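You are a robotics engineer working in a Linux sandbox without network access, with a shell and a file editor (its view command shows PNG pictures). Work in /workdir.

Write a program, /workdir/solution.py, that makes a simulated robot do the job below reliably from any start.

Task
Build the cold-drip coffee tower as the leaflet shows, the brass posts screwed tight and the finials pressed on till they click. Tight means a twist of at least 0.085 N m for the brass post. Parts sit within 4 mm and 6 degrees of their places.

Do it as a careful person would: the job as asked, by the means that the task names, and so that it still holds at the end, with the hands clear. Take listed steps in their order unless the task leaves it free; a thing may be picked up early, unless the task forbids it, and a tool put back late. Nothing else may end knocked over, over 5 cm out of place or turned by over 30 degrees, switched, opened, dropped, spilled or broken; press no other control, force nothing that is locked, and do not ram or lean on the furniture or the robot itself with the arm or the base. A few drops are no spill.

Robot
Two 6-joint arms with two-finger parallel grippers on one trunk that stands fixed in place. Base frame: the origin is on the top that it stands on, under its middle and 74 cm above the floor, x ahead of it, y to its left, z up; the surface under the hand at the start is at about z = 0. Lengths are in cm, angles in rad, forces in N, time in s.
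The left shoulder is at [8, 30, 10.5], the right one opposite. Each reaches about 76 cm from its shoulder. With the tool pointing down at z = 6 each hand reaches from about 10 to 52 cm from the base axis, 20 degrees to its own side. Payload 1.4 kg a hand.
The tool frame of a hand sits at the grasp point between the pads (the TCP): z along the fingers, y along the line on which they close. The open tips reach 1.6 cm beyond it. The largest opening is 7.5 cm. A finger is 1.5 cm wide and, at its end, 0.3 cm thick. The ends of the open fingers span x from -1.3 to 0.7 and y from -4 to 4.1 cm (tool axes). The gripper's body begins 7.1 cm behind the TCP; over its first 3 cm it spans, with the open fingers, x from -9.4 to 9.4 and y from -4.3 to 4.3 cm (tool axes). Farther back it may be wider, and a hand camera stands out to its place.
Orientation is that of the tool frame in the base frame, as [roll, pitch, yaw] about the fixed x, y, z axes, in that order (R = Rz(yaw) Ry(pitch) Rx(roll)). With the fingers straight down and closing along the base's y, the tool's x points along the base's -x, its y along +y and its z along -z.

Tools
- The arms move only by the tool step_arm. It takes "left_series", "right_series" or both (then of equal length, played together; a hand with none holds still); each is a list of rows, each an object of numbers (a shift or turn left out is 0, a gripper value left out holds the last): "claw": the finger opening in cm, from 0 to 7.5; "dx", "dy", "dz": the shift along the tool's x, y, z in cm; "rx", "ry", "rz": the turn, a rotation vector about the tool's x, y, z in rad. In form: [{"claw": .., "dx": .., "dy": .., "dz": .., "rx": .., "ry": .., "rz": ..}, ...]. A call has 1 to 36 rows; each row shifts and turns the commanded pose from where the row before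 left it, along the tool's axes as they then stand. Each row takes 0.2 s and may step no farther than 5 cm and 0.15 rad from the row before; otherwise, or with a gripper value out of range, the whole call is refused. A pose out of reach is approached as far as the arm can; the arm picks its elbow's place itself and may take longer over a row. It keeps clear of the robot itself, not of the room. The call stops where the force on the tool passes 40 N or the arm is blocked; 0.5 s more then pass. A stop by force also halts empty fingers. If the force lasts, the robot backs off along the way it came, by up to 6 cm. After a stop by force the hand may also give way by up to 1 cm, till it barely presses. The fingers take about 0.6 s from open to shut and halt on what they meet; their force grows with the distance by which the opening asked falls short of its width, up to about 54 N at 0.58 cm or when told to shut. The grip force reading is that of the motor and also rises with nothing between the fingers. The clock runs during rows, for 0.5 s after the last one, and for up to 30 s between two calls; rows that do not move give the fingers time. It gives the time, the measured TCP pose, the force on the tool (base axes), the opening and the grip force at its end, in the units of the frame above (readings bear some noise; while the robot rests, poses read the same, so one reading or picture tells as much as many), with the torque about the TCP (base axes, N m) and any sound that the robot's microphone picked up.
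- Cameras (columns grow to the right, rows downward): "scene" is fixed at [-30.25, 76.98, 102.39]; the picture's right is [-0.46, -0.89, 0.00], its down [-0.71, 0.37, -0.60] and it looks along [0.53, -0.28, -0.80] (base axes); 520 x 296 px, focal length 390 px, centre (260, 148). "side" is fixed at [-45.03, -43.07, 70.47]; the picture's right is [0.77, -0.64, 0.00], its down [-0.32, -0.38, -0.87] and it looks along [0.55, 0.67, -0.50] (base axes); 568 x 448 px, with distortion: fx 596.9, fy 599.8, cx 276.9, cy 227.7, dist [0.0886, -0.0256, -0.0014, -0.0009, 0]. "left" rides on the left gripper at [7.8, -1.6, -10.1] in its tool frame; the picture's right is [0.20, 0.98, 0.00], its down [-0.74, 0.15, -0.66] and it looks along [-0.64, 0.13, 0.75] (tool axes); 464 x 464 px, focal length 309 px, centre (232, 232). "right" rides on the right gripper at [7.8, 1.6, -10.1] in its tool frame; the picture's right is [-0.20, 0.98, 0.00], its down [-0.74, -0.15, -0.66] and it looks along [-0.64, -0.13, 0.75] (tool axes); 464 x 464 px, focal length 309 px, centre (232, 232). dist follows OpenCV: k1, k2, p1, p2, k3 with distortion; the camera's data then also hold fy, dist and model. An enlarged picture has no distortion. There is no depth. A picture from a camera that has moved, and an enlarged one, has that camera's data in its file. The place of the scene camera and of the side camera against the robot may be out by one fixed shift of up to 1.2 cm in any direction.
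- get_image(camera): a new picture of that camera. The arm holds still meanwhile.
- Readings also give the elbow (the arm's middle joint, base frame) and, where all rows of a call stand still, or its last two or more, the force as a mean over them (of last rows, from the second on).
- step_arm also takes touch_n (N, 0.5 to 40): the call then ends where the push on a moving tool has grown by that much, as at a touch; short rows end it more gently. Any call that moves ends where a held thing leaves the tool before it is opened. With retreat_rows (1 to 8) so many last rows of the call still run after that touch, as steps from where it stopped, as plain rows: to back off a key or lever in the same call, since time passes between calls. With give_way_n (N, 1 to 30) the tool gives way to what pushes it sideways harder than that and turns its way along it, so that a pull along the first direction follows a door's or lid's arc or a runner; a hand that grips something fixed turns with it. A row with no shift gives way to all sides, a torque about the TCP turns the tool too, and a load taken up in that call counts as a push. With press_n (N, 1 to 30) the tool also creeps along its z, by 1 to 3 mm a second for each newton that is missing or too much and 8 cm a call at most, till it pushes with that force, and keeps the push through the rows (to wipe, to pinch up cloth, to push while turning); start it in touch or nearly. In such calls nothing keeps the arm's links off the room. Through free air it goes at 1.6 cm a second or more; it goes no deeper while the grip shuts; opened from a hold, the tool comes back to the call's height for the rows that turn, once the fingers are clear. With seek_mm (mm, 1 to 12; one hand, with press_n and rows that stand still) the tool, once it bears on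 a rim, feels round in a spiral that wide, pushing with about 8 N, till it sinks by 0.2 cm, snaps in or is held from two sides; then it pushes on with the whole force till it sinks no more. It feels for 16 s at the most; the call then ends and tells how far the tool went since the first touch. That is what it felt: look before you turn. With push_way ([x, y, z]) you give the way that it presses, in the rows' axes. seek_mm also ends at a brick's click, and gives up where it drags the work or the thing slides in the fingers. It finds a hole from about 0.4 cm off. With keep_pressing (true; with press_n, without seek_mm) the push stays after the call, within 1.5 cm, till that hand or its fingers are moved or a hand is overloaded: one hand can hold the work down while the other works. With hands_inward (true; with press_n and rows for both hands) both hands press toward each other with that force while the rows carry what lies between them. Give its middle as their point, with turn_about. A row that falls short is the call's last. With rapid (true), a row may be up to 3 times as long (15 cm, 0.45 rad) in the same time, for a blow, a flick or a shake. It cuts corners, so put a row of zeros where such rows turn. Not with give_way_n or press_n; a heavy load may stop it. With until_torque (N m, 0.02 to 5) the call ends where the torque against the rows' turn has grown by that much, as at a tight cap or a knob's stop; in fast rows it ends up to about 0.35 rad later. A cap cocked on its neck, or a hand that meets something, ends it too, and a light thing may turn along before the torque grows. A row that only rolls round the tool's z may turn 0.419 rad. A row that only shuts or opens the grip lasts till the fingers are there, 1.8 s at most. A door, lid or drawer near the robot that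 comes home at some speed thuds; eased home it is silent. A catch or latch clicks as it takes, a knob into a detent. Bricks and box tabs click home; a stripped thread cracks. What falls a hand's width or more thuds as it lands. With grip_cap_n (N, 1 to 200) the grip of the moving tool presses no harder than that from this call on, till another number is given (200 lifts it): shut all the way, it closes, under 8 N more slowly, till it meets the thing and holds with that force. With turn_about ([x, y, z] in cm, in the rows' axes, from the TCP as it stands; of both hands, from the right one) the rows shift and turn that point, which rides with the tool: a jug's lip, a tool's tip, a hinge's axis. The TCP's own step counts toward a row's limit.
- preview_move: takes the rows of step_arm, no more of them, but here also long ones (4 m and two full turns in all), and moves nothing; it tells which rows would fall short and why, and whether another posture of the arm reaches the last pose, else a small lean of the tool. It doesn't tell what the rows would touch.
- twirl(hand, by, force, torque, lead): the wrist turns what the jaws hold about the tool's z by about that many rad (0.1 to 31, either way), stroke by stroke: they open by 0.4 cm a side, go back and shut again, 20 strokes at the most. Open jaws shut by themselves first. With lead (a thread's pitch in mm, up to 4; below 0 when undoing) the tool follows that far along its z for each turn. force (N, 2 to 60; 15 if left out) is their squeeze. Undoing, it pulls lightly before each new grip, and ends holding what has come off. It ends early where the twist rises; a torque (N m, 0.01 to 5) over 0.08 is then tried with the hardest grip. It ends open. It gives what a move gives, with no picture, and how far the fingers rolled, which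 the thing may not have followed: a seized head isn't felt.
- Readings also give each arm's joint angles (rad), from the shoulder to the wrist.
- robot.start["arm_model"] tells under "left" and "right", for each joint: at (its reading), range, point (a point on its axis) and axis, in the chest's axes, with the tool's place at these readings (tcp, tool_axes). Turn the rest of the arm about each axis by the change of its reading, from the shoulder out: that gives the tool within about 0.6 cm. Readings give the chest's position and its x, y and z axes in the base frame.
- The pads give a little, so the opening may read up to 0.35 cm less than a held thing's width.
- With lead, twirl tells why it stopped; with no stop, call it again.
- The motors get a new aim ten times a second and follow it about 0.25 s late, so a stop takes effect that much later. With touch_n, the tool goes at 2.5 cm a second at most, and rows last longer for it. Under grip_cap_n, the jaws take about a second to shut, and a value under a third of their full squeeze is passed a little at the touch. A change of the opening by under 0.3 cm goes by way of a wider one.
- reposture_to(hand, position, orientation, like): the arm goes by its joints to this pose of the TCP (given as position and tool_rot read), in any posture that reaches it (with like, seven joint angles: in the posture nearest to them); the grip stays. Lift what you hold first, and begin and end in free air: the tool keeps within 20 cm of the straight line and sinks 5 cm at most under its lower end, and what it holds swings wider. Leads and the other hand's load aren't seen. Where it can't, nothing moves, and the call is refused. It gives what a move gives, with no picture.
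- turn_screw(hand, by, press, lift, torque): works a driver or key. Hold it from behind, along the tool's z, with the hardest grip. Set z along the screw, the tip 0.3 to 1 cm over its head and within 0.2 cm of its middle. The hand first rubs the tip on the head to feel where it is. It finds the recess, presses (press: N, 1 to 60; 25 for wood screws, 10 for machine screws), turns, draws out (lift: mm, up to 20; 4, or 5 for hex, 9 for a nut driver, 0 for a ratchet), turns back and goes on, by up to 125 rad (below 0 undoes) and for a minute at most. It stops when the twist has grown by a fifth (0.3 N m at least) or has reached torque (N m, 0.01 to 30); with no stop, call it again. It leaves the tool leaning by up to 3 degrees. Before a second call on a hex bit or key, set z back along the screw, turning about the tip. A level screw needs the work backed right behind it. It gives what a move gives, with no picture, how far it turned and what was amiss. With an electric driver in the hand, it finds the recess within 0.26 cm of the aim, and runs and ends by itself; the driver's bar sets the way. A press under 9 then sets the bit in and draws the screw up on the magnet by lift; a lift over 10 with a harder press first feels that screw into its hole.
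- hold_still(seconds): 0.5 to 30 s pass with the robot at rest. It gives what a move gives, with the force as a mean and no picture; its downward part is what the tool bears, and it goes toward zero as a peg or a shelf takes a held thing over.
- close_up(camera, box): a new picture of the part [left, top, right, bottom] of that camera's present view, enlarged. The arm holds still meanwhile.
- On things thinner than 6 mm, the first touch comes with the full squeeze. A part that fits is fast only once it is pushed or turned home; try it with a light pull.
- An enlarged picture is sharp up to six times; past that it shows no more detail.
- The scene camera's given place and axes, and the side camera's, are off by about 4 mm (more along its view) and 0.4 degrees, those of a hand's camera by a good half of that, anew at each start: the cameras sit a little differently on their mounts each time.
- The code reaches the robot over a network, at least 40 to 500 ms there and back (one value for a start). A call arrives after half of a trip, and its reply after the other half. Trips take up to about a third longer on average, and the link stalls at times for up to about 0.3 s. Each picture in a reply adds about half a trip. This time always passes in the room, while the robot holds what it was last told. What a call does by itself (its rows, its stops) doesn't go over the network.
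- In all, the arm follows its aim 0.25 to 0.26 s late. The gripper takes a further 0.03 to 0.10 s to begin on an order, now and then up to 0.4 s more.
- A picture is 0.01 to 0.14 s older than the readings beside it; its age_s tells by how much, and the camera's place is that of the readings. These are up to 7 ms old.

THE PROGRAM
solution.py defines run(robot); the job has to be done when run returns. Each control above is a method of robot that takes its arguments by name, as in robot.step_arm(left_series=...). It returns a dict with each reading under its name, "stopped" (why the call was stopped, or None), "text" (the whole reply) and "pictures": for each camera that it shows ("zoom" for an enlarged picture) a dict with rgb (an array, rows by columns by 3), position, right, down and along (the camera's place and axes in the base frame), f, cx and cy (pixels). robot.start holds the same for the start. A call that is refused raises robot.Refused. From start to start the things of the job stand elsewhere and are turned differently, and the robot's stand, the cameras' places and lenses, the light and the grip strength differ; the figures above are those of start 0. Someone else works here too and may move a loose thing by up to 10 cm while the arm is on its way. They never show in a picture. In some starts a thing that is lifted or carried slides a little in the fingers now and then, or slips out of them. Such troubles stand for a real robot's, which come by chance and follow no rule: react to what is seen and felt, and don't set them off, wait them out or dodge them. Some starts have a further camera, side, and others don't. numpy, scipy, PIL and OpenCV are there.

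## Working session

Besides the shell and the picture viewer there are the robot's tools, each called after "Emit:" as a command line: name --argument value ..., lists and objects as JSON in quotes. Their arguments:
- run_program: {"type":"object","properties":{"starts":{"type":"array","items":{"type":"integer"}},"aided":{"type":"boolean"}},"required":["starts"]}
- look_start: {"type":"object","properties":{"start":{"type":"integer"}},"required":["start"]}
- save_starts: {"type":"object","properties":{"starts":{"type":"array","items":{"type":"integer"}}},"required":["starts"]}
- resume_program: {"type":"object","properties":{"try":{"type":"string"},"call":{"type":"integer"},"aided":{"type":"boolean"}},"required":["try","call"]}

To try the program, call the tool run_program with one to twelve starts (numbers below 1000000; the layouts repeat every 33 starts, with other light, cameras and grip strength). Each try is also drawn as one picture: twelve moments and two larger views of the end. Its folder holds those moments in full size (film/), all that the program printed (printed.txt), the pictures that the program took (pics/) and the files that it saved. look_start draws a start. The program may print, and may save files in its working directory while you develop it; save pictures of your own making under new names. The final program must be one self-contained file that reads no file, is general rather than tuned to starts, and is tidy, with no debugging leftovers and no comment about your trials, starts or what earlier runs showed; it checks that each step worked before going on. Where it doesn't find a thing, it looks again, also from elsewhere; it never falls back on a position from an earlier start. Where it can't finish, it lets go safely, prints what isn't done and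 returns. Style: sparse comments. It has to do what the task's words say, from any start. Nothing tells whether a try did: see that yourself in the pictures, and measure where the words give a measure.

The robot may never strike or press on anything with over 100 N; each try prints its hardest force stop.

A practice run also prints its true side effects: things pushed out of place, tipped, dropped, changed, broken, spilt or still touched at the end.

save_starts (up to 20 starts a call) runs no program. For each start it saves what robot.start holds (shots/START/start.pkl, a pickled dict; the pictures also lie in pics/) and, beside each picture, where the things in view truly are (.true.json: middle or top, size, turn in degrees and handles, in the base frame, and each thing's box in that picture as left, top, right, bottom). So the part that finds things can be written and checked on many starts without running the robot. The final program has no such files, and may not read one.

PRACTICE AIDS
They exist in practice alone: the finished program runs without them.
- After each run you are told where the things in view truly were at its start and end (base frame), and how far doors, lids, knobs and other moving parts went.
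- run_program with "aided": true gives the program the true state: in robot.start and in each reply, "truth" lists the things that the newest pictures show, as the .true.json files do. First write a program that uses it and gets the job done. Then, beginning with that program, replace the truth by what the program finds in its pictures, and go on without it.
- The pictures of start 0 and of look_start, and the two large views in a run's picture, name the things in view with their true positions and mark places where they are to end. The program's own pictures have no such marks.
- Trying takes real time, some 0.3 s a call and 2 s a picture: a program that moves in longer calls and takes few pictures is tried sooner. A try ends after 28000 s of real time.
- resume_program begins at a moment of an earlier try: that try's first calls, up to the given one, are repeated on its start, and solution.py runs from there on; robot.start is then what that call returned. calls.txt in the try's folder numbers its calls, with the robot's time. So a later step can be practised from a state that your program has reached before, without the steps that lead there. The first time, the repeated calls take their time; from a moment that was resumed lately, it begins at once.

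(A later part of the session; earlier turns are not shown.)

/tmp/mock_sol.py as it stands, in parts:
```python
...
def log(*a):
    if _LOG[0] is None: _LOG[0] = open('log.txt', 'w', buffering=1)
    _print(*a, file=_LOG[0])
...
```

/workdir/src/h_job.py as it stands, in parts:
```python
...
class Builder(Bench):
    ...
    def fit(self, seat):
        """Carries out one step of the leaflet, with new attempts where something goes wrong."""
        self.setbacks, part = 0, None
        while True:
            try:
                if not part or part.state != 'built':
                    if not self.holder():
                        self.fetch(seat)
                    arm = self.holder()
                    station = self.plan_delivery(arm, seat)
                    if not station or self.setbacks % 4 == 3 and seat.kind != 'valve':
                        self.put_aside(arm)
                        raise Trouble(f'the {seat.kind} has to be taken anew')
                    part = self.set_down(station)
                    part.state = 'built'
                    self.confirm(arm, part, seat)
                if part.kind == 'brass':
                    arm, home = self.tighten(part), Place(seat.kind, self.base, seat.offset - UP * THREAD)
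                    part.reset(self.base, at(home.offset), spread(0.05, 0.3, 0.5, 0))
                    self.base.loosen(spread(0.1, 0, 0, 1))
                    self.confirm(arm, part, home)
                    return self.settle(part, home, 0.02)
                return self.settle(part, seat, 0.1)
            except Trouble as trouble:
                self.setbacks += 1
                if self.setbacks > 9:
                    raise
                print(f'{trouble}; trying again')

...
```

Emit:
run_program --starts '[0,1,2,3,4,5,6,7,8,9,11,12]' --aided true

```text
start 0: the program ran to its end; ended at 599 s after 235 calls; force stops 0; side effects: none; picture: runs/022_start0/film.png
truly, at the start (base frame, cm): tall glass beaker middle [45.0, 17.7, 3.7], turned -52.0 degrees; beaker collar middle [9.2, 7.0, 0.9], turned -1.0 degrees; narrow coffee glass middle [24.2, -3.6, 3.3], turned 74.0 degrees; stemmed steel filter middle [36.9, -0.5, 1.9], turned -89.0 degrees; steel drip spreader middle [26.6, 19.1, 0.9], turned -132.0 degrees; wide water glass middle [34.6, 8.7, 3.6], turned -28.0 degrees; wooden water lid middle [20.7, 29.1, 0.9], turned 51.0 degrees; brass drip valve middle [13.1, 60.9, 5.8], turned -75.0 degrees; round deck middle [36.1, 60.1, 1.9], turned -111.0 degrees; round deck middle [42.1, 76.0, 1.9], turned -111.0 degrees; black post middle [14.9, 43.3, 6.3], turned -75.0 degrees; black post middle [13.5, 48.6, 6.3], turned -75.0 degrees; black post middle [12.1, 53.9, 6.3], turned -75.0 degrees; brass post middle [20.3, 44.8, 6.7], turned -75.0 degrees; brass finial middle [35.5, 25.3, 1.1], turned -102.0 degrees; brass post middle [18.9, 50.1, 6.7], turned -75.0 degrees
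truly, at the end (base frame, cm): tall glass beaker middle [36.4, 37.0, 4.9], turned -35.0 degrees; beaker collar middle [9.2, 7.0, 0.9], turned -1.0 degrees; narrow coffee glass middle [24.2, -3.6, 3.3], turned 74.0 degrees; stemmed steel filter middle [36.9, -0.5, 1.9], turned -89.0 degrees; steel drip spreader middle [26.6, 19.1, 0.9], turned -132.0 degrees; wide water glass middle [34.6, 8.7, 3.6], turned -28.0 degrees; wooden water lid middle [20.7, 29.1, 0.9], turned 51.0 degrees; brass drip valve middle [13.1, 60.9, 5.8], turned -75.0 degrees; round deck middle [36.1, 60.1, 1.9], turned -111.0 degrees; round deck middle [42.1, 76.0, 1.9], turned -111.0 degrees; black post middle [14.9, 43.3, 6.3], turned -75.0 degrees; black post middle [13.5, 48.6, 6.3], turned -75.0 degrees; black post middle [12.1, 53.9, 6.3], turned -75.0 degrees; brass post middle [42.0, 37.0, 8.3], turned -102.0 degrees; brass finial middle [35.5, 25.3, 1.1], turned -102.0 degrees; brass post middle [33.8, 41.8, 8.3], turned -91.0 degrees
Stopped: no way to carry the collar
steps 4 calls 235 pics 46 cpu 576

start 1: the program ran to its end; ended at 792 s after 363 calls; force stops 1, the hardest at 40 N; side effects: none; picture: runs/022_start1/film.png
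truly, at the start (base frame, cm): tall glass beaker middle [50.5, 21.7, 3.7], turned -16.0 degrees; beaker collar middle [22.2, -13.9, 0.9], turned -6.0 degrees; narrow coffee glass middle [56.7, 0.0, 3.3], turned 110.0 degrees; stemmed steel filter middle [21.0, 4.4, 1.9], turned -23.0 degrees; steel drip spreader middle [47.9, -22.6, 0.9], turned 9.0 degrees; wide water glass middle [10.4, 1.0, 3.6], turned -130.0 degrees; wooden water lid middle [42.9, 1.1, 0.9], turned 125.0 degrees; brass drip valve middle [29.4, 50.7, 5.8], turned -91.0 degrees; round deck middle [44.1, 37.7, 1.9], turned -94.0 degrees; round deck middle [45.1, 54.7, 1.9], turned -94.0 degrees; black post middle [26.2, 33.3, 6.3], turned -91.0 degrees; black post middle [26.3, 38.8, 6.3], turned -91.0 degrees; black post middle [26.5, 44.3, 6.3], turned -91.0 degrees; brass post middle [31.8, 33.2, 6.7], turned -91.0 degrees; brass post middle [31.9, 38.7, 6.7], turned -91.0 degrees; brass finial middle [15.0, 19.3, 1.1], turned 8.0 degrees
truly, at the end (base frame, cm): tall glass beaker middle [36.4, 17.0, 4.9], turned -57.0 degrees; beaker collar middle [36.4, 17.1, 8.8], turned 25.0 degrees; narrow coffee glass middle [36.2, 17.0, 14.3], turned 110.0 degrees; stemmed steel filter middle [36.1, 17.0, 14.9], turned 19.0 degrees; steel drip spreader middle [36.1, -26.2, 0.9], turned 34.0 degrees; wide water glass middle [10.4, 1.0, 3.6], turned -130.0 degrees; wooden water lid middle [42.9, 1.1, 0.9], turned 125.0 degrees; brass drip valve middle [29.4, 50.7, 5.8], turned -91.0 degrees; round deck middle [36.3, 17.0, 12.1], turned -90.0 degrees; round deck middle [45.1, 54.7, 1.9], turned -94.0 degrees; black post middle [26.2, 33.3, 6.3], turned -91.0 degrees; black post middle [26.3, 38.8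, 6.3], turned -91.0 degrees; black post middle [26.5, 44.3, 6.3], turned -91.0 degrees; brass post middle [41.9, 17.0, 8.3], turned -114.0 degrees; brass post middle [33.6, 12.2, 8.3], turned -138.0 degrees; brass finial middle [15.0, 19.3, 1.1], turned 8.0 degrees
Stopped: the right arm was stopped: out of reach
steps 8 calls 363 pics 78 cpu 70

start 2: the program ran to its end; ended at 961 s after 495 calls; force stops 0; side effects: dt finial2 is still touched; picture: runs/022_start2/film.png
truly, at the start (base frame, cm): tall glass beaker middle [37.2, -18.2, 3.7], turned -142.0 degrees; beaker collar middle [15.4, -5.8, 0.9], turned 48.0 degrees; narrow coffee glass middle [49.2, 4.5, 3.3], turned -88.0 degrees; stemmed steel filter middle [29.6, -4.6, 1.9], turned -157.0 degrees; steel drip spreader middle [15.9, -17.6, 0.9], turned -69.0 degrees; wide water glass middle [11.9, 10.7, 3.6], turned 12.0 degrees; wooden water lid middle [49.8, -16.3, 0.9], turned -142.0 degrees; brass drip valve middle [25.5, 49.9, 5.8], turned -91.0 degrees; round deck middle [40.1, 39.5, 1.9], turned -93.0 degrees; round deck middle [41.1, 56.5, 1.9], turned -93.0 degrees; black post middle [22.4, 32.5, 6.3], turned -91.0 degrees; black post middle [22.5, 38.0, 6.3], turned -91.0 degrees; black post middle [22.6, 43.5, 6.3], turned -91.0 degrees; brass post middle [28.0, 32.4, 6.7], turned -91.0 degrees; brass finial middle [21.7, 26.1, 1.1], turned -1.0 degrees; brass post middle [28.1, 37.9, 6.7], turned -91.0 degrees
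truly, at the end (base frame, cm): tall glass beaker middle [35.2, 16.0, 4.9], turned -107.0 degrees; beaker collar middle [35.1, 16.0, 8.8], turned 118.0 degrees; narrow coffee glass middle [39.9, 13.1, 15.0], turned -121.0 degrees; stemmed steel filter middle [66.0, -1.2, 1.2], turned 34.0 degrees; steel drip spreader middle [51.5, 17.7, 1.9], turned -152.0 degrees; wide water glass middle [11.9, 10.7, 3.6], turned 12.0 degrees; wooden water lid middle [49.8, -16.3, 0.9], turned -142.0 degrees; brass drip valve middle [25.5, 49.9, 5.8], turned -91.0 degrees; round deck middle [35.4, 15.9, 12.1], turned -92.0 degrees; round deck middle [32.8, 19.0, 20.4], turned -158.0 degrees; black post middle [31.9, 21.9, 14.6], turned -87.0 degrees; black post middle [32.4, 11.3, 18.1], turned -173.0 degrees; black post middle [32.7, 19.6, 18.2], turned -152.0 degrees; brass post middle [40.8, 15.8, 8.3], turned -116.0 degrees; brass finial middle [21.7, 26.1, 1.1], turned -1.0 degrees; brass post middle [32.4, 11.3, 8.3], turned -139.0 degrees
Stopped: no place to put the finial down
steps 13 calls 495 pics 125 cpu 111

start 3: the program ran to its end; ended at 1527 s after 894 calls; force stops 0; side effects: none; picture: runs/022_start3/film.png
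truly, at the start (base frame, cm): tall glass beaker middle [53.6, -12.3, 3.7], turned -70.0 degrees; beaker collar middle [19.0, -22.8, 0.9], turned 169.0 degrees; narrow coffee glass middle [9.6, -48.2, 3.3], turned 134.0 degrees; stemmed steel filter middle [54.4, -37.8, 1.9], turned 161.0 degrees; steel drip spreader middle [28.4, -35.0, 0.9], turned 175.0 degrees; wide water glass middle [52.1, -23.0, 3.6], turned 141.0 degrees; wooden water lid middle [22.9, -47.7, 0.9], turned 89.0 degrees; brass drip valve middle [26.9, 20.3, 5.8], turned -97.0 degrees; round deck middle [43.4, 7.2, 1.9], turned -92.0 degrees; round deck middle [44.0, 24.2, 1.9], turned -92.0 degrees; black post middle [22.1, 3.3, 6.3], turned -97.0 degrees; black post middle [22.7, 8.7, 6.3], turned -97.0 degrees; black post middle [23.3, 14.2, 6.3], turned -97.0 degrees; brass post middle [27.6, 2.6, 6.7], turned -97.0 degrees; brass finial middle [18.9, -15.1, 1.1], turned 30.0 degrees; brass post middle [28.3, 8.1, 6.7], turned -97.0 degrees
truly, at the end (base frame, cm): tall glass beaker middle [39.0, -10.8, 5.1], turned 155.0 degrees; beaker collar middle [40.7, -7.2, 5.1], turned 154.0 degrees; narrow coffee glass middle [38.1, -42.5, 2.4], turned 8.0 degrees; stemmed steel filter middle [29.8, -49.8, 1.2], turned -73.0 degrees; steel drip spreader middle [30.9, -36.2, 0.9], turned 91.0 degrees; wide water glass middle [52.1, -23.0, 3.6], turned 141.0 degrees; wooden water lid middle [22.5, -48.1, 0.9], turned 88.0 degrees; brass drip valve middle [26.9, 20.3, 5.8], turned -97.0 degrees; round deck middle [37.3, -13.7, 12.1], turned -98.0 degrees; round deck middle [51.2, -4.2, 3.2], turned 117.0 degrees; black post middle [44.6, -7.6, 0.9], turned 31.0 degrees; black post middle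 [34.3, -10.1, 18.5], turned -162.0 degrees; black post middle [34.0, -18.2, 18.1], turned -177.0 degrees; brass post middle [42.7, -14.5, 8.3], turned -139.0 degrees; brass finial middle [18.9, -15.1, 1.1], turned 30.0 degrees; brass post middle [34.0, -18.1, 8.3], turned -142.0 degrees
Stopped: the deck is not found
steps 12 calls 894 pics 368 cpu 293

start 4: the program ran to its end; ended at 1094 s after 515 calls; force stops 0; side effects: dt finial2 is still touched; picture: runs/022_start4/film.png
truly, at the start (base frame, cm): tall glass beaker middle [7.8, -11.4, 3.7], turned 8.0 degrees; beaker collar middle [13.1, 1.7, 0.9], turned 120.0 degrees; narrow coffee glass middle [51.4, -9.1, 3.3], turned 139.0 degrees; stemmed steel filter middle [37.1, -15.7, 1.9], turned 81.0 degrees; steel drip spreader middle [19.1, -41.8, 0.9], turned 136.0 degrees; wide water glass middle [47.7, -31.7, 3.6], turned -148.0 degrees; wooden water lid middle [45.0, -22.1, 0.9], turned 173.0 degrees; brass drip valve middle [21.8, 27.7, 5.8], turned -97.0 degrees; round deck middle [38.7, 17.6, 1.9], turned -107.0 degrees; round deck middle [43.6, 33.9, 1.9], turned -107.0 degrees; black post middle [17.0, 10.6, 6.3], turned -97.0 degrees; black post middle [17.7, 16.0, 6.3], turned -97.0 degrees; black post middle [18.3, 21.5, 6.3], turned -97.0 degrees; brass post middle [22.6, 9.9, 6.7], turned -97.0 degrees; brass post middle [23.2, 15.4, 6.7], turned -97.0 degrees; brass finial middle [22.0, 4.0, 1.1], turned -73.0 degrees
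truly, at the end (base frame, cm): tall glass beaker middle [36.5, -3.0, 4.9], turned -23.0 degrees; beaker collar middle [36.4, -3.0, 8.8], turned -132.0 degrees; narrow coffee glass middle [36.4, -3.1, 14.3], turned 157.0 degrees; stemmed steel filter middle [36.4, -3.1, 14.9], turned 33.0 degrees; steel drip spreader middle [36.3, -3.1, 17.8], turned -136.0 degrees; wide water glass middle [47.7, -31.7, 3.6], turned -148.0 degrees; wooden water lid middle [45.0, -22.1, 0.9], turned 173.0 degrees; brass drip valve middle [21.8, 27.7, 5.8], turned -97.0 degrees; round deck middle [36.4, -3.0, 12.1], turned -91.0 degrees; round deck middle [38.0, -3.3, 22.7], turned 153.0 degrees; black post middle [42.8, -3.1, 18.3], turned -138.0 degrees; black post middle [33.3, 1.7, 18.2], turned -137.0 degrees; black post middle [33.2, -8.1, 18.2], turned -123.0 degrees; brass post middle [42.0, -3.0, 8.3], turned -51.0 degrees; brass post middle [33.8, 1.8, 8.3], turned -79.0 degrees; brass finial middle [22.0, 4.0, 1.1], turned -73.0 degrees
Stopped: the tower is not where it was
steps 13 calls 515 pics 126 cpu 124

start 5: the program ran to its end; ended at 220 s after 106 calls; force stops 0; side effects: none; picture: runs/022_start5/film.png
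truly, at the start (base frame, cm): tall glass beaker middle [52.4, -19.1, 3.7], turned -32.0 degrees; beaker collar middle [22.6, -50.3, 0.9], turned -51.0 degrees; narrow coffee glass middle [50.3, -10.0, 3.3], turned 0.0 degrees; stemmed steel filter middle [46.9, -37.0, 1.9], turned 52.0 degrees; steel drip spreader middle [50.3, -47.7, 0.9], turned -117.0 degrees; wide water glass middle [35.8, -41.5, 3.6], turned 33.0 degrees; wooden water lid middle [15.6, -39.7, 0.9], turned -26.0 degrees; brass drip valve middle [28.8, 20.3, 5.8], turned -88.0 degrees; round deck middle [44.0, 5.8, 1.9], turned -88.0 degrees; round deck middle [43.4, 22.8, 1.9], turned -88.0 degrees; black post middle [26.6, 2.7, 6.3], turned -88.0 degrees; black post middle [26.4, 8.2, 6.3], turned -88.0 degrees; black post middle [26.2, 13.7, 6.3], turned -88.0 degrees; brass post middle [32.2, 2.9, 6.7], turned -88.0 degrees; brass finial middle [13.3, 4.1, 1.1], turned -114.0 degrees; brass post middle [32.0, 8.4, 6.7], turned -88.0 degrees
truly, at the end (base frame, cm): tall glass beaker middle [52.4, -19.1, 3.7], turned -32.0 degrees; beaker collar middle [22.6, -50.3, 0.9], turned -51.0 degrees; narrow coffee glass middle [50.3, -10.0, 3.3], turned 0.0 degrees; stemmed steel filter middle [46.9, -37.0, 1.9], turned 52.0 degrees; steel drip spreader middle [50.3, -47.7, 0.9], turned -117.0 degrees; wide water glass middle [35.8, -41.5, 3.6], turned 33.0 degrees; wooden water lid middle [15.6, -39.7, 0.9], turned -26.0 degrees; brass drip valve middle [28.8, 20.3, 5.8], turned -88.0 degrees; round deck middle [44.0, 5.8, 1.9], turned -88.0 degrees; round deck middle [43.4, 22.8, 1.9], turned -88.0 degrees; black post middle [26.6, 2.7, 6.3], turned -88.0 degrees; black post middle [26.4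, 8.2, 6.3], turned -88.0 degrees; black post middle [26.2, 13.7, 6.3], turned -88.0 degrees; brass post middle [42.0, -12.9, 8.3], turned -137.0 degrees; brass finial middle [13.3, 4.1, 1.1], turned -114.0 degrees; brass post middle [32.0, 8.4, 6.7], turned -88.0 degrees
Stopped: no clear way for the right arm
steps 1 calls 106 pics 30 cpu 60

start 6: the program ran to its end; ended at 1098 s after 502 calls; force stops 1, the hardest at 40 N; side effects: dt finial1 is still touched; picture: runs/022_start6/film.png
truly, at the start (base frame, cm): tall glass beaker middle [33.3, 17.9, 3.7], turned -138.0 degrees; beaker collar middle [14.3, 50.8, 0.9], turned 3.0 degrees; narrow coffee glass middle [54.5, 38.1, 3.3], turned 77.0 degrees; stemmed steel filter middle [15.5, 37.8, 1.9], turned -165.0 degrees; steel drip spreader middle [50.3, 27.4, 0.9], turned 29.0 degrees; wide water glass middle [18.9, 6.7, 3.6], turned -24.0 degrees; wooden water lid middle [30.5, 6.5, 0.9], turned 154.0 degrees; brass drip valve middle [26.2, 71.5, 5.8], turned -89.0 degrees; round deck middle [42.3, 54.5, 1.9], turned -89.0 degrees; round deck middle [41.9, 71.5, 1.9], turned -89.0 degrees; black post middle [23.7, 54.0, 6.3], turned -89.0 degrees; black post middle [23.6, 59.5, 6.3], turned -89.0 degrees; black post middle [23.5, 65.0, 6.3], turned -89.0 degrees; brass post middle [29.3, 54.1, 6.7], turned -89.0 degrees; brass finial middle [13.0, 43.7, 1.1], turned -156.0 degrees; brass post middle [29.2, 59.6, 6.7], turned -89.0 degrees
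truly, at the end (base frame, cm): tall glass beaker middle [36.5, 37.0, 4.9], turned -115.0 degrees; beaker collar middle [36.4, 36.9, 8.8], turned -76.0 degrees; narrow coffee glass middle [36.3, 36.7, 14.3], turned 58.0 degrees; stemmed steel filter middle [36.3, 36.6, 14.9], turned 158.0 degrees; steel drip spreader middle [36.2, 36.7, 17.8], turned 34.0 degrees; wide water glass middle [18.9, 6.7, 3.6], turned -24.0 degrees; wooden water lid middle [30.5, 6.5, 0.9], turned 154.0 degrees; brass drip valve middle [26.2, 71.5, 5.8], turned -89.0 degrees; round deck middle [36.5, 36.8, 12.1], turned -91.0 degrees; round deck middle [14.7, 42.2, 4.2], turned -59.0 degrees; black post middle [20.6, 46.8, 4.4], turned -106.0 degrees; black post middle [33.7, 41.7, 18.1], turned -126.0 degrees; black post middle [33.6, 32.2, 18.1], turned -136.0 degrees; brass post middle [41.9, 36.9, 8.3], turned -32.0 degrees; brass finial middle [13.0, 43.7, 1.1], turned -156.0 degrees; brass post middle [33.8, 41.7, 8.3], turned -134.0 degrees
Stopped: no place to put the finial down
steps 13 calls 502 pics 116 cpu 104

start 7: the program ran to its end; ended at 1188 s after 550 calls; force stops 2, the hardest at 43 N; side effects: dt finial2 is still touched; picture: runs/022_start7/film.png
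truly, at the start (base frame, cm): tall glass beaker middle [39.4, 14.0, 3.7], turned 77.0 degrees; beaker collar middle [46.9, 22.5, 0.9], turned -89.0 degrees; narrow coffee glass middle [28.4, 12.2, 3.3], turned 41.0 degrees; stemmed steel filter middle [18.2, 13.2, 1.9], turned 82.0 degrees; steel drip spreader middle [56.7, 18.9, 0.9], turned -63.0 degrees; wide water glass middle [20.0, 27.2, 3.6], turned 38.0 degrees; wooden water lid middle [32.7, -3.4, 0.9], turned 166.0 degrees; brass drip valve middle [28.7, 74.4, 5.8], turned -90.0 degrees; round deck middle [44.5, 55.5, 1.9], turned -89.0 degrees; round deck middle [44.2, 72.5, 1.9], turned -89.0 degrees; black post middle [26.0, 56.9, 6.3], turned -90.0 degrees; black post middle [26.0, 62.4, 6.3], turned -90.0 degrees; black post middle [26.0, 67.9, 6.3], turned -90.0 degrees; brass post middle [31.6, 56.9, 6.7], turned -90.0 degrees; brass finial middle [11.0, 40.1, 1.1], turned -26.0 degrees; brass post middle [31.6, 62.4, 6.7], turned -90.0 degrees
truly, at the end (base frame, cm): tall glass beaker middle [36.5, 37.0, 4.9], turned 102.0 degrees; beaker collar middle [36.4, 36.9, 8.8], turned -41.0 degrees; narrow coffee glass middle [36.4, 37.0, 14.3], turned 88.0 degrees; steel drip spreader middle [36.4, 37.0, 17.8], turned -72.0 degrees; wide water glass middle [20.0, 27.2, 3.6], turned 38.0 degrees; wooden water lid middle [32.7, -3.4, 0.9], turned 166.0 degrees; brass drip valve middle [28.8, 74.4, 5.8], turned -90.0 degrees; round deck middle [36.5, 37.0, 12.1], turned -89.0 degrees; round deck middle [29.0, 22.5, 15.8], turned 1.0 degrees; black post middle [23.3, 22.0, 19.3], turned -128.0 degrees; black post middle [33.7, 41.7, 18.1], turned -128.0 degrees; black post middle [33.7, 32.1,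 18.1], turned -160.0 degrees; brass post middle [41.9, 37.0, 8.3], turned -101.0 degrees; brass finial middle [11.0, 40.1, 1.1], turned -26.0 degrees; brass post middle [33.7, 41.7, 8.3], turned -138.0 degrees; brass finial middle [15.0, 68.1, 1.1], turned -167.0 degrees
Stopped: the finial is not seen in the fingers
steps 13 calls 550 pics 148 cpu 129

start 8: the program ran to its end; ended at 976 s after 500 calls; force stops 2, the hardest at 68 N; side effects: dt finial1 is still touched; dt deck1 does not stay where it was left; picture: runs/022_start8/film.png
truly, at the start (base frame, cm): tall glass beaker middle [52.0, 24.1, 3.7], turned -104.0 degrees; beaker collar middle [22.9, 28.1, 0.9], turned 100.0 degrees; narrow coffee glass middle [38.1, -15.0, 3.3], turned -60.0 degrees; stemmed steel filter middle [12.5, 21.8, 1.9], turned 176.0 degrees; steel drip spreader middle [18.7, -12.6, 0.9], turned -151.0 degrees; wide water glass middle [11.7, 8.4, 3.6], turned 168.0 degrees; wooden water lid middle [49.5, 3.8, 0.9], turned 120.0 degrees; brass drip valve middle [26.2, 63.1, 5.8], turned -93.0 degrees; round deck middle [40.8, 46.4, 1.9], turned -97.0 degrees; round deck middle [42.8, 63.3, 1.9], turned -97.0 degrees; black post middle [22.6, 45.8, 6.3], turned -93.0 degrees; black post middle [22.8, 51.3, 6.3], turned -93.0 degrees; black post middle [23.1, 56.8, 6.3], turned -93.0 degrees; brass post middle [28.2, 45.5, 6.7], turned -93.0 degrees; brass finial middle [10.7, 45.0, 1.1], turned 49.0 degrees; brass post middle [28.4, 51.0, 6.7], turned -93.0 degrees
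truly, at the end (base frame, cm): tall glass beaker middle [36.4, 27.0, 4.9], turned -99.0 degrees; beaker collar middle [36.4, 26.9, 8.8], turned 82.0 degrees; narrow coffee glass middle [36.2, 27.0, 14.3], turned -17.0 degrees; stemmed steel filter middle [36.3, 27.0, 14.9], turned 179.0 degrees; steel drip spreader middle [36.3, 27.0, 17.8], turned -120.0 degrees; wide water glass middle [11.7, 8.4, 3.6], turned 168.0 degrees; wooden water lid middle [49.5, 3.8, 0.9], turned 120.0 degrees; brass drip valve middle [26.2, 63.1, 5.8], turned -93.0 degrees; round deck middle [36.3, 27.0, 12.1], turned -90.0 degrees; round deck middle [21.5, 15.3, 17.9], turned 3.0 degrees; black post middle [20.2, 21.6, 16.4], turned -156.0 degrees; black post middle [33.7, 22.3, 18.1], turned -163.0 degrees; black post middle [59.5, 12.8, 0.9], turned -118.0 degrees; brass post middle [41.9, 26.9, 8.3], turned -116.0 degrees; brass post middle [33.7, 22.2, 8.3], turned -174.0 degrees; brass finial middle [22.8, 20.1, 21.0], turned 44.0 degrees
Stopped: no place to put the finial down
steps 13 calls 500 pics 118 cpu 114

start 9: the program ran to its end; ended at 681 s after 306 calls; force stops 0; side effects: none; picture: runs/022_start9/film.png
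truly, at the start (base frame, cm): tall glass beaker middle [21.8, 10.2, 3.7], turned 11.0 degrees; beaker collar middle [20.3, 31.2, 0.9], turned -24.0 degrees; narrow coffee glass middle [57.0, 9.5, 3.3], turned -36.0 degrees; stemmed steel filter middle [19.8, -10.7, 1.9], turned -83.0 degrees; steel drip spreader middle [10.7, -0.8, 0.9], turned -83.0 degrees; wide water glass middle [47.8, 12.5, 3.6], turned 108.0 degrees; wooden water lid middle [34.2, -12.9, 0.9], turned -31.0 degrees; brass drip valve middle [28.1, 63.0, 5.8], turned -107.0 degrees; round deck middle [44.1, 45.4, 1.9], turned -90.0 degrees; round deck middle [44.1, 62.4, 1.9], turned -90.0 degrees; black post middle [20.4, 47.0, 6.3], turned -107.0 degrees; black post middle [22.0, 52.3, 6.3], turned -107.0 degrees; black post middle [23.6, 57.5, 6.3], turned -107.0 degrees; brass post middle [25.8, 45.4, 6.7], turned -107.0 degrees; brass finial middle [47.9, 34.6, 1.1], turned 125.0 degrees; brass post middle [27.4, 50.7, 6.7], turned -107.0 degrees
truly, at the end (base frame, cm): tall glass beaker middle [36.5, 26.8, 4.9], turned 65.0 degrees; beaker collar middle [36.4, 26.8, 8.8], turned -61.0 degrees; narrow coffee glass middle [36.3, 26.9, 14.3], turned -25.0 degrees; stemmed steel filter middle [36.1, 26.9, 14.9], turned -24.0 degrees; steel drip spreader middle [10.7, -0.8, 0.9], turned -83.0 degrees; wide water glass middle [47.8, 12.5, 3.6], turned 108.0 degrees; wooden water lid middle [34.2, -12.9, 0.9], turned -31.0 degrees; brass drip valve middle [28.1, 63.0, 5.8], turned -107.0 degrees; round deck middle [36.4, 26.8, 12.1], turned -90.0 degrees; round deck middle [44.1, 62.4, 1.9], turned -90.0 degrees; black post middle [20.4, 47.0, 6.3], turned -107.0 degrees; black post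 middle [22.0, 52.3, 6.3], turned -107.0 degrees; black post middle [23.6, 57.5, 6.3], turned -107.0 degrees; brass post middle [41.9, 26.9, 8.3], turned -169.0 degrees; brass finial middle [47.9, 34.6, 1.1], turned 125.0 degrees; brass post middle [33.7, 22.2, 8.3], turned 180.0 degrees
Stopped: no way to carry the spreader
steps 8 calls 306 pics 61 cpu 715

start 11: the program ran to its end; ended at 106 s after 39 calls; force stops 0; side effects: none; picture: runs/022_start11/film.png
truly, at the start (base frame, cm): tall glass beaker middle [51.8, -18.8, 3.7], turned -167.0 degrees; beaker collar middle [19.3, -30.4, 0.9], turned -146.0 degrees; narrow coffee glass middle [59.3, -32.7, 3.3], turned 110.0 degrees; stemmed steel filter middle [47.7, -34.7, 1.9], turned 3.0 degrees; steel drip spreader middle [18.7, -52.3, 0.9], turned 94.0 degrees; wide water glass middle [15.5, -9.6, 3.6], turned 142.0 degrees; wooden water lid middle [39.5, -32.3, 0.9], turned 153.0 degrees; brass drip valve middle [29.5, 19.0, 5.8], turned -97.0 degrees; round deck middle [43.7, 6.0, 1.9], turned -90.0 degrees; round deck middle [43.7, 23.0, 1.9], turned -90.0 degrees; black post middle [24.4, 2.0, 6.3], turned -97.0 degrees; black post middle [25.1, 7.4, 6.3], turned -97.0 degrees; black post middle [25.8, 12.9, 6.3], turned -97.0 degrees; brass post middle [30.0, 1.3, 6.7], turned -97.0 degrees; brass finial middle [26.7, -39.9, 1.1], turned 39.0 degrees; brass post middle [30.7, 6.7, 6.7], turned -97.0 degrees
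truly, at the end (base frame, cm): tall glass beaker middle [51.8, -18.8, 3.7], turned -167.0 degrees; beaker collar middle [19.3, -30.4, 0.9], turned -146.0 degrees; narrow coffee glass middle [59.3, -32.7, 3.3], turned 110.0 degrees; stemmed steel filter middle [47.7, -34.7, 1.9], turned 3.0 degrees; steel drip spreader middle [18.7, -52.3, 0.9], turned 94.0 degrees; wide water glass middle [15.5, -9.6, 3.6], turned 142.0 degrees; wooden water lid middle [39.5, -32.3, 0.9], turned 153.0 degrees; brass drip valve middle [29.5, 19.0, 5.8], turned -97.0 degrees; round deck middle [43.7, 6.0, 1.9], turned -90.0 degrees; round deck middle [43.7, 23.0, 1.9], turned -90.0 degrees; black post middle [24.4, 2.0, 6.3], turned -97.0 degrees; black post middle [25.1, 7.4, 6.3], turned -97.0 degrees; black post middle [25.8, 12.9, 6.3], turned -97.0 degrees; brass post middle [30.0, 1.3, 6.7], turned -97.0 degrees; brass finial middle [26.7, -39.9, 1.1], turned 39.0 degrees; brass post middle [30.7, 6.7, 6.7], turned -97.0 degrees
Stopped: the right arm was stopped: out of reach
steps 0 calls 39 pics 21 cpu 45

start 12: the program ran to its end; ended at 975 s after 507 calls; force stops 1, the hardest at 40 N; side effects: dt deck1 is still touched; dt finial0 is still touched; picture: runs/022_start12/film.png
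truly, at the start (base frame, cm): tall glass beaker middle [38.7, -11.2, 3.7], turned -19.0 degrees; beaker collar middle [19.4, 19.0, 0.9], turned 116.0 degrees; narrow coffee glass middle [58.3, -3.3, 3.3], turned 40.0 degrees; stemmed steel filter middle [13.7, 10.1, 1.9], turned -44.0 degrees; steel drip spreader middle [27.1, -8.2, 0.9], turned 171.0 degrees; wide water glass middle [52.4, 8.4, 3.6], turned -33.0 degrees; wooden water lid middle [18.6, -20.6, 0.9], turned 41.0 degrees; brass drip valve middle [28.9, 50.1, 5.8], turned -93.0 degrees; round deck middle [43.1, 34.6, 1.9], turned -89.0 degrees; round deck middle [42.8, 51.6, 1.9], turned -89.0 degrees; black post middle [25.3, 32.7, 6.3], turned -93.0 degrees; black post middle [25.6, 38.2, 6.3], turned -93.0 degrees; black post middle [25.8, 43.7, 6.3], turned -93.0 degrees; brass post middle [30.9, 32.5, 6.7], turned -93.0 degrees; brass finial middle [11.1, 49.3, 1.1], turned -43.0 degrees; brass post middle [31.2, 38.0, 6.7], turned -93.0 degrees
truly, at the end (base frame, cm): tall glass beaker middle [36.4, 17.1, 4.9], turned -51.0 degrees; beaker collar middle [36.3, 17.2, 8.8], turned 98.0 degrees; narrow coffee glass middle [35.3, 16.8, 14.8], turned 77.0 degrees; stemmed steel filter middle [34.7, 16.6, 14.9], turned -44.0 degrees; steel drip spreader middle [32.1, 16.1, 16.0], turned -121.0 degrees; wide water glass middle [52.4, 8.4, 3.6], turned -33.0 degrees; wooden water lid middle [18.6, -20.6, 0.9], turned 41.0 degrees; brass drip valve middle [28.9, 50.1, 5.8], turned -93.0 degrees; round deck middle [36.4, 17.0, 12.1], turned -91.0 degrees; round deck middle [16.6, 49.6, 13.3], turned -8.0 degrees; black post middle [15.7, 50.2, 6.7], turned -39.0 degrees; black post middle [33.6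, 12.3, 18.1], turned -149.0 degrees; black post middle [33.7, 21.8, 18.1], turned -155.0 degrees; brass post middle [42.0, 17.0, 8.3], turned -162.0 degrees; brass finial middle [16.7, 54.3, 10.1], turned -61.0 degrees; brass post middle [33.7, 12.3, 8.3], turned -138.0 degrees
Stopped: the finial is not seen in the fingers
steps 13 calls 507 pics 137 cpu 125
```

```bash
cd /workdir; cat > dev/keep.sh <<'E'
#!/bin/bash
# keep.sh NNN: copy what matters of a run to data/
for d in /workdir/runs/$1_start*; do s=${d##*start}; mkdir -p /workdir/data/$1/$s; cp -rl $d/{looks,pics,views,log.txt,moves.pkl} $d/ck*.pkl /workdir/data/$1/$s/ 2>/dev/null; done
E
chmod +x dev/keep.sh; dev/keep.sh 022; for s in 0 1 2 3 4 5 6 7 8 9 11 12; do echo "== $s"; grep -E '^(STEP|##)' runs/022_start$s/log.txt | awk '/^STEP/{st=$2" "$3; next}{print st": "$0}' | sed 's/; trying again//; s/## //' | uniq -c | cut -c4-130 | head -14; done
```

```text
== 0
   1 4 collar: the collar has to be taken in another way
   8 4 collar: no way to carry the collar
== 1
   1 6 narrow: the tower is not where it was
   3 8 spreader: the right arm was stopped: out of reach
   1 8 spreader: the spreader has to be taken anew
   3 8 spreader: the right arm was stopped: out of reach
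   1 8 spreader: the right arm was stopped: stopped in row 5 (right hand): the force on the tool passed its limit at 40 N (the 
   1 8 spreader: the right arm was stopped: out of reach
== 2
   4 3 beaker: the beaker has to be taken in another way
   1 13 finial: the left arm was stopped: stopped in row 10 (left hand): the arm was blocked; the commanded pose is now the mea
   1 13 finial: the tower is not where it was
   1 13 finial: the finial is not seen in the fingers
   1 13 finial: no place to put the finial down
   2 13 finial: the finial is not seen in the fingers
   1 13 finial: the tower is not where it was
   2 13 finial: no place to put the finial down
== 3
   1 3 beaker: the beaker has to be taken anew
   1 8 spreader: the spreader slipped out of the fingers
   3 12 deck: no clear way for the left arm
   1 12 deck: the deck slipped out of the fingers
   5 12 deck: the deck is not found
== 4
   1 8 spreader: the fingers missed the spreader
   1 8 spreader: the spreader has to be taken in another way
   9 11 black: the black has to be taken in another way
   1 13 finial: the finial did not click
   1 13 finial: the tower is not where it was
   1 13 finial: the finial did not click
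   1 13 finial: no place to put the finial down
   3 13 finial: the tower is not where it was
   1 13 finial: no place to put the finial down
   1 13 finial: the tower is not where it was
== 5
   9 1 brass: no clear way for the right arm
== 6
   1 13 finial: the left arm was stopped: stopped in row 6 (left hand): the force on the tool passed its limit at 40 N (the rea
   1 13 finial: the finial did not click
   1 13 finial: the tower is not where it was
   1 13 finial: the finial is not seen in the fingers
   1 13 finial: the finial has to be taken anew
   1 13 finial: the tower is not where it was
   3 13 finial: no place to put the finial down
== 7
   1 12 deck: the deck slipped out of the fingers
   1 13 finial: the left arm was stopped: stopped in row 8 (left hand): the force on the tool passed its limit at 40 N (the rea
   1 13 finial: the finial did not click
   1 13 finial: the tower is not where it was
   1 13 finial: the finial is not seen in the fingers
   3 13 finial: the tower is not where it was
   1 13 finial: no place to put the finial down
   1 13 finial: the tower is not where it was
== 8
   1 3 beaker: the beaker has to be taken anew
   1 13 finial: the finial did not click
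   2 13 finial: the tower is not where it was
   1 13 finial: the left arm was stopped: stopped in row 6 (left hand): the force on the tool passed its limit at 68 N (the rea
   1 13 finial: the tower is not where it was
   1 13 finial: the finial is not seen in the fingers
   1 13 finial: the left arm was stopped: stopped in row 12 (left hand): the force on the tool passed its limit at 42 N (the re
   2 13 finial: no place to put the finial down
== 9
   9 8 spreader: no way to carry the spreader
== 11
   2 0 brass: the right arm was stopped: stopped in row 6 (right hand): the arm was blocked (forearm on the other arm); the com
   1 0 brass: the right arm was stopped: out of reach
   1 0 brass: the brass has to be taken in another way
   1 0 brass: the right arm was stopped: out of reach
   3 0 brass: the brass has to be taken in another way
   1 0 brass: the right arm was stopped: out of reach
== 12
   1 13 finial: the left arm was stopped: stopped in row 7 (left hand): the force on the tool passed its limit at 40 N (the rea
   2 13 finial: the tower is not where it was
   6 13 finial: the finial is not seen in the fingers
```

```bash
cd /workdir; for s in 6 8; do echo == $s; awk '/^STEP 13/{p=1} p' runs/022_start$s/log.txt | grep -v 'held est' | head -32 | cut -c1-330; done
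```

```text
== 6
STEP 13 finial call 406 t 913.7 cpu 76
 > plan  Place(finial [42.33 36.8  22.42]) 
 < plan [St(l finial h108 lean28 cost2.2 at [ 6.68 52.52  0.01]) .. St(l finial h-1 lean28 cost2.0 at [42.33 36.8  22.42])]  cpu2.8
 > take St(l finial h108 lean28 cost2.2 at [ 6.68 52.52  0.01])
   407 t923 step l n20 claw 4.2  [6.95, 52.49, 11.53] F [0.7, 1.8, 2.2] Tz -0.04 w 4.18 0.1  
   408 look left f309 cpu0.2 finiaL:0.77/100 
   409 t926 step l n9   [6.77, 52.39, 2.65] F [0.7, -0.8, 1.9] Tz 0.04 w 4.18 0.1  
   410 t927 step l n1 claw 0.0 {'grip_cap_n': 200} [6.77, 52.35, 2.61] F [1.7, 2.5, 0.7] Tz 0.02 w 1.67 53.6  
   411 t930 step l n7   [6.95, 52.32, 11.65] F [-0.6, 0.8, -2.6] Tz -0.01 w 1.67 54.4  
 > set_down St(l finial h-1 lean28 cost1.8 at [42.33 36.8  22.42])
   412 t934 step l n19   [41.82, 36.81, 28.13] F [1.7, 0.5, 1.6] Tz 0.06 w 1.67 54.4  
   413 look left f309 cpu0.5 deckB:0.89/40 finiaH:0.92/63 blackB:0.72/24 
   414 t937 step l n3   [41.56, 36.62, 27.17] F [2.9, 1.3, 2.6] Tz 0.04 w 1.67 53.7  
   415 t939 step l n4   [41.54, 36.75, 26.24] F [4.1, 1.1, 3.5] Tz -0.04 w 1.67 53.7  
   416 look left f772 cpu0.4 deckB:0.85/16 finiaH:0.86/64 blackB:0.59/7 
   417 t941 step l n2   [41.6, 36.89, 26.3] F [-1.3, -0.9, -2.8] Tz 0.06 w 1.67 54.2  
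   418 look left f772 cpu0.4 deckB:0.86/16 finiaH:0.86/64 blackB:0.60/7 
 < line_up None off [-0.08  0.04  1.5 ] h 1.50 tilt 0.3 cpu0.9
   419 t943 step l n4   [41.64, 36.74, 25.88] F [4.1, 1.2, 2.7] Tz 0.0 w 1.67 54.3  
   420 t945 step l n4   [41.68, 36.84, 25.57] F [2.4, 1.1, 2.1] Tz -0.06 w 1.67 54.0  
   421 t947 step l n4   [41.64, 36.82, 25.28] F [3.4, 1.6, 2.8] Tz -0.04 w 1.67 54.6  
   422 t948 step l n4   [41.79, 36.8, 24.93] F [2.3, 1.0, 4.0] Tz -0.07 w 1.67 53.8  
   423 t950 step l n2   [41.82, 36.8, 24.9] F [3.3, 1.2, 5.1] Tz -0.08 w 1.67 54.4  
 < lower True off [0.12 0.03 0.14] h 0.19 tilt 0.5 cpu0.1
 > press_home left 253593
   424 t951 step l n3   [41.63, 36.81, 24.68] F [-2.3, -0.3, 5.6] Tz 0.0 w 1.67 53.8  heard: snap
   425 t953 step l n5   [41.55, 36.87, 24.53] F [-0.2, -0.8, 15.6] Tz 0.01 w 1.67 54.5  
   426 t955 step l n5   [41.47, 37.1, 24.38] F [-1.1, -1.3, 18.8] Tz 0.06 w 1.67 53.8  
   427 t957 step l n6   [41.5, 37.22, 24.1] F [-1.3, -0.5, 18.9] Tz 0.05 w 1.67 54.0  
   428 t959 step l n6   [41.61, 37.27, 23.89] F [-1.3, -1.2, 24.0] Tz 0.04 w 1.67 53.3  
   429 t961 step l n6   [41.75, 37.31, 23.76] F [-1.7, -1.1, 30.1] Tz 0.01 w 1.67 53.7  
   430 t963 step l n6   [42.02, 37.42, 24.62] F [-2.2, -0.9, 17.3] Tz 0.0 w 1.67 53.9 stopped in row 6 (left hand): the force on the tool passed its limit at 40 N (the readings are from after the stop); the commanded pose is now the measured one stops so far: 1, the hardest at 40 N | stopped in row 6 (left hand): the force on th
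== 8
STEP 13 finial call 435 t 861.2 cpu 84
 > plan  Place(finial [42.28 26.95 22.34]) 
 < plan [St(l finial h-36 lean40 cost2.4 at [27.83 14.51 -0.01]) .. St(l finial h-18 lean40 cost1.6 at [42.28 26.95 22.34])]  cpu2.8
 > take St(l finial h-36 lean40 cost2.4 at [27.83 14.51 -0.01])
   436 t870 step l n21 claw 4.2  [27.24, 14.43, 11.99] F [0.5, -1.7, 1.8] Tz 0.03 w 4.19 0.1  
   437 look left f309 cpu0.4 baseB:0.86/27 deckB:0.88/23 collaB:0.87/7 lidL:0.81/100 beakeB:0.98/12 finiaL:0.79/59 brassB:0.85/64 blackB:0.95/25 
   438 t873 step l n9   [27.11, 14.39, 2.8] F [-0.8, -0.7, 2.2] Tz 0.03 w 4.19 0.0  
   439 t874 step l n1 claw 0.0 {'grip_cap_n': 200} [27.16, 14.35, 2.76] F [-0.2, 0.3, 1.9] Tz 0.04 w 1.69 57.9  
   440 t876 step l n7   [27.3, 14.41, 12.03] F [0.5, -0.1, -2.7] Tz 0.05 w 1.69 57.9  
 > set_down St(l finial h-18 lean40 cost2.0 at [42.3  26.96 22.35])
   441 t880 step l n17   [41.47, 27.36, 28.27] F [2.8, -0.6, 2.2] Tz -0.01 w 1.69 58.6  
   442 look left f309 cpu0.3 deckB:0.89/38 finiaH:0.88/62 blackB:0.73/20 
   443 t881 step l n1   [41.38, 27.04, 27.49] F [2.8, 0.3, 2.0] Tz 0.0 w 1.69 58.3  
   444 t882 step l n4   [41.44, 26.95, 26.67] F [2.5, 1.2, 3.3] Tz -0.06 w 1.69 57.4  
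   445 look left f772 cpu0.3 deckB:0.88/15 finiaH:0.87/65 blackB:0.65/17 
 < line_up None off [-0.06 -0.02  1.52] h 1.53 tilt 0.2 cpu0.3
   446 t884 step l n4   [41.46, 26.94, 26.28] F [3.6, 0.6, 2.6] Tz -0.02 w 1.69 58.5  
   447 t886 step l n4   [41.5, 27.15, 25.9] F [0.6, -0.4, -0.6] Tz -0.01 w 1.69 58.0  
   448 t887 step l n4   [41.51, 27.15, 25.61] F [2.3, -0.3, 2.6] Tz -0.01 w 1.69 58.0  
   449 t888 step l n4   [41.58, 27.06, 25.32] F [1.9, 0.2, 2.6] Tz -0.02 w 1.69 58.0  
   450 t890 step l n2   [41.74, 27.13, 25.31] F [1.4, -0.1, 4.0] Tz 0.0 w 1.69 58.2  
 < lower True off [ 0.22 -0.01  0.2 ] h 0.22 tilt 0.8 cpu0.0
 > press_home left 275228
   451 t891 step l n5   [41.47, 27.31, 25.0] F [-2.5, -1.6, 8.4] Tz 0.07 w 1.69 58.4  heard: snap
   452 t893 step l n6   [41.37, 27.27, 24.83] F [-2.6, 0.1, 14.1] Tz 0.02 w 1.69 58.0  
   453 t895 step l n6   [41.34, 27.36, 24.56] F [-0.7, 0.1, 17.8] Tz 0.01 w 1.69 57.9  
   454 t896 step l n6   [41.37, 27.43, 24.17] F [-2.5, -0.5, 18.2] Tz 0.06 w 1.69 57.7  
   455 t898 step l n6   [41.46, 27.36, 24.03] F [-4.6, -0.2, 22.8] Tz 0.05 w 1.69 57.7  
   456 t900 step l n8   [41.52, 27.33, 23.94] F [-5.6, -0.5, 28.2] Tz 0.03 w 1.69 58.3  
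   457 t903 step l n8   [41.65, 27.39, 23.84] F [-1.4, -0.3, 37.6] Tz 0.02 w 1.69 57.8  
   458 t905 step l n7   [41.61, 27.21, 28.57] F [-3.2, -0.4, -5.4] Tz -0.01 w 1.69 57.7  
## the finial did not click; trying again
```

```bash
cd /workdir; grep -h 'heard' runs/022_start*/log.txt | sed 's/.*heard/heard/' | cut -c1-60| sort | uniq -c; echo; awk '/^STEP 4/{p=1} p' runs/022_start0/log.txt | grep -v 'held est' | head -12 | cut -c1-230;  echo; awk '/^STEP 6/{p=1} p' runs/022_start1/log.txt | grep -v 'held est' | head -24 | cut -c1-200; awk '/^STEP 8/{p=1} p' runs/022_start1/log.txt | grep -v 'held est' | head -24 | cut -c1-400
```

```text
      2 heard: pop
      2 heard: pop | stops so far: 1, the hardest at 40 N
      7 heard: snap
      1 heard: snap | stops so far: 1, the hardest at 40 N
      1 heard: thud
      1 heard: thud, thud | stopped in row 17 (left hand): the held 
      1 heard: thud, thud | stops so far: 1

STEP 4 collar call 232 t 586.7 cpu 44
 > plan  Place(collar [36.   36.99  7.93]) 
 < plan [St(l collar h-138 lean40 cost6.5 at [8.66 6.78 0.  ]) .. St(l collar h35 lean40 cost2.6 at [36.   36.99  7.93])]  cpu2.7
 > take St(l collar h-138 lean40 cost6.5 at [8.66 6.78 0.  ])
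   233 t594 step r n14   [29.99, -25.61, 21.46] F [1.9, 0.5, 2.6] Tz 0.06 w 7.52 0.0  
   234 t599 step l n20 claw 7.5  [9.61, 7.15, 12.11] F [3.2, -1.6, 1.5] Tz 0.05 w 7.5 0.1  
   235 look left f309 cpu0.2 collaL:0.85/53 
## the collar has to be taken in another way; trying again
 > plan  Place(collar [35.99 36.99  7.93]) 
 < plan None  cpu1.5
 > plan  Place(collar [21.2  7.2  0. ]) 
 < plan None  cpu3.7

STEP 6 narrow call 251 t 597.9 cpu 51
 > plan  Place(narrow [36.41 16.98 11.1 ]) 
 < plan [St(l narrow h-30 lean40 cost1.5 at [57.1   0.11  0.04]) .. St(l narrow h-18 lean40 cost0.4 at [36.41 16.98 11.1 ])]  cpu0.4
 > take St(l narrow h-30 lean40 cost1.5 at [57.1   0.11  0.04])
   252 t602 step l n9 claw 7.2  [56.61, 1.39, 13.27] F [-3.3, 2.6, -0.1] Tz 0.07 w 7.21 0.1  
   253 look left f309 cpu0.3 narroL:0.76/55 
   254 t605 step l n9   [56.73, 1.31, 3.93] F [-6.3, 3.6, -1.0] Tz 0.04 w 7.21 0.0  
   255 t607 step l n1 claw 0.0 {'grip_cap_n': 25} [56.8, 1.22, 4.0] F [2.7, -1.2, 3.0] Tz 0.03 w 4.77 23.9  
   256 t609 step l n7   [56.76, 1.5, 12.26] F [4.8, -2.7, -0.1] Tz 0.03 w 4.77 23.9  
 > set_down St(l narrow h-18 lean40 cost0.4 at [36.45 16.96 11.1 ])
   257 t612 step l n9   [39.21, 16.62, 22.35] F [0.4, -3.4, 6.9] Tz 0.01 w 4.77 23.5  
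   258 look left f309 cpu0.5 narroH:0.71/82 deckB:0.03/7 brassB:0.04/16 
 > find_tower left
   259 look left f309 cpu0.4 narroH:0.65/82 deckB:0.14/69 brassB:0.21/12 brassB:0.05/15 brassB:0.19/18 
 > peek   None 60
   260 t618 step l n18   [27.01, 22.42, 16.55] F [0.3, 1.0, -0.8] Tz -0.01 w 4.77 23.7  
   261 look left f309 cpu0.5 deckB:0.96/35 narroH:0.65/82 filteL:0.69/100 brassB:0.82/9 brassB:0.70/63 baseB:0.39/64 
   262 look left f309 cpu0.4 baseB:0.88/64 deckB:0.96/35 narroH:0.64/83 filteL:0.69/100 brassB:0.79/11 brassB:0.75/63 
## the tower is not where it was; trying again
 > set_down St(l narrow h-30 lean40 cost0.5 at [36.47 16.87 11.09])
   263 t623 step l n10   [35.96, 18.08, 19.69] F [-1.7, 0.6, -2.2] Tz -0.02 w 4.77 23.2  
   264 look left f309 cpu0.7 deckB:0.90/52 collaB:0.83/15 lidL:0.87/20 narroH:0.65/87 spreaL:0.80/74 finiaL:0.89/52 brassB:0.90/8 brassB:0.83/16 brassB:0.92/8 
   265 t625 step l n4   [35.96, 18.43, 17.79] F [2.8, -0.4, 1.7] Tz 0.01 w 4.77 23.6  
   266 t627 step l n4   [36.01, 18.44, 16.78] F [2.3, -1.2, 1.3] Tz 0.05 w 4.77 23.7  
STEP 8 spreader call 305 t 682.8 cpu 61
 > plan  Place(spreader [36.29 17.03 16.96]) 
 < plan [St(r spreader h12 lean45 cost1.6 at [ 48.37 -22.64  -0.01]) .. St(r spreader h66 lean45 cost2.5 at [36.29 17.03 16.96])]  cpu0.9
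 > take St(r spreader h12 lean45 cost1.6 at [ 48.37 -22.64  -0.01])
   306 t687 step r n10 claw 7.2  [47.6, -22.32, 12.04] F [0.8, -0.3, 2.2] Tz -0.05 w 7.22 0.0  
   307 look right f309 cpu0.3 spreaL:0.89/35 
   308 t690 step r n9   [47.7, -22.59, 2.91] F [-0.9, -0.3, 2.4] Tz 0.04 w 7.22 0.0  
   309 t692 step r n1 claw 0.0 {'grip_cap_n': 200} [47.72, -22.66, 2.91] F [-1.4, 0.3, 1.3] Tz 0.0 w 4.67 59.7  
   310 t694 step r n7   [47.93, -22.65, 12.05] F [0.4, 1.4, -2.8] Tz 0.04 w 4.67 59.1  
 > set_down St(r spreader h54 lean46 cost2.5 at [36.26 17.03 16.96])
   311 t698 step r n17   [33.83, 13.61, 28.25] F [-6.8, -13.1, 2.8] Tz 0.51 w 4.67 58.8  right hand out of reach, approached as far as the arm can: row 15 (row 15: the arm would meet the other arm; short by 3.1 cm and 0.087 rad) | the left wrist leant on something, up to 11 N
## the right arm was stopped: out of reach; trying again
 > set_down St(r spreader h72 lean46 cost2.5 at [36.26 17.03 16.96])
   312 t699 step r n5   [33.78, 13.52, 28.06] F [-5.1, -13.0, 3.3] Tz 0.4 w 4.67 58.8  right hand out of reach, approached as far as the arm can: row 1 (row 1: the arm would meet the other arm; short by 1.1 cm and 0.07 rad) | the left wrist leant on something, up to 11 N
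## the right arm was stopped: out of reach; trying again
 > set_down St(r spreader h42 lean46 cost2.6 at [36.26 17.03 16.96])
   313 t700 step r n5   [33.78, 13.52, 28.06] F [-5.8, -13.2, 4.0] Tz 0.42 w 4.67 58.9  right hand out of reach, approached as far as the arm can: row 1 (row 1: the arm would meet the other arm; short by 1.0 cm and 0.052 rad) | the left wrist leant on something, up to 6 N
## the right arm was stopped: out of reach; trying again
 > put_aside right
 > set_down St(r spreader h12 lean46 cost1.0 at [ 35.6 -26.4   0. ])
   314 t704 step r n13   [34.32, -26.28, 11.47] F [2.0, 1.1, 3.0] Tz -0.07 w 4.67 59.0  the left wrist leant on something, up to 10 N
   315 look right f309 cpu0.4 spreaH:0.78/83 
   316 t707 step r n7   [34.73, -26.32, 5.14] F [-0.1, -0.2, 1.4] Tz -0.03 w 4.67 59.4  
   317 t708 step r n5   [34.83, -26.39, 3.32] F [-0.5, -0.2, 2.5] Tz -0.02 w 4.67 59.1  
```

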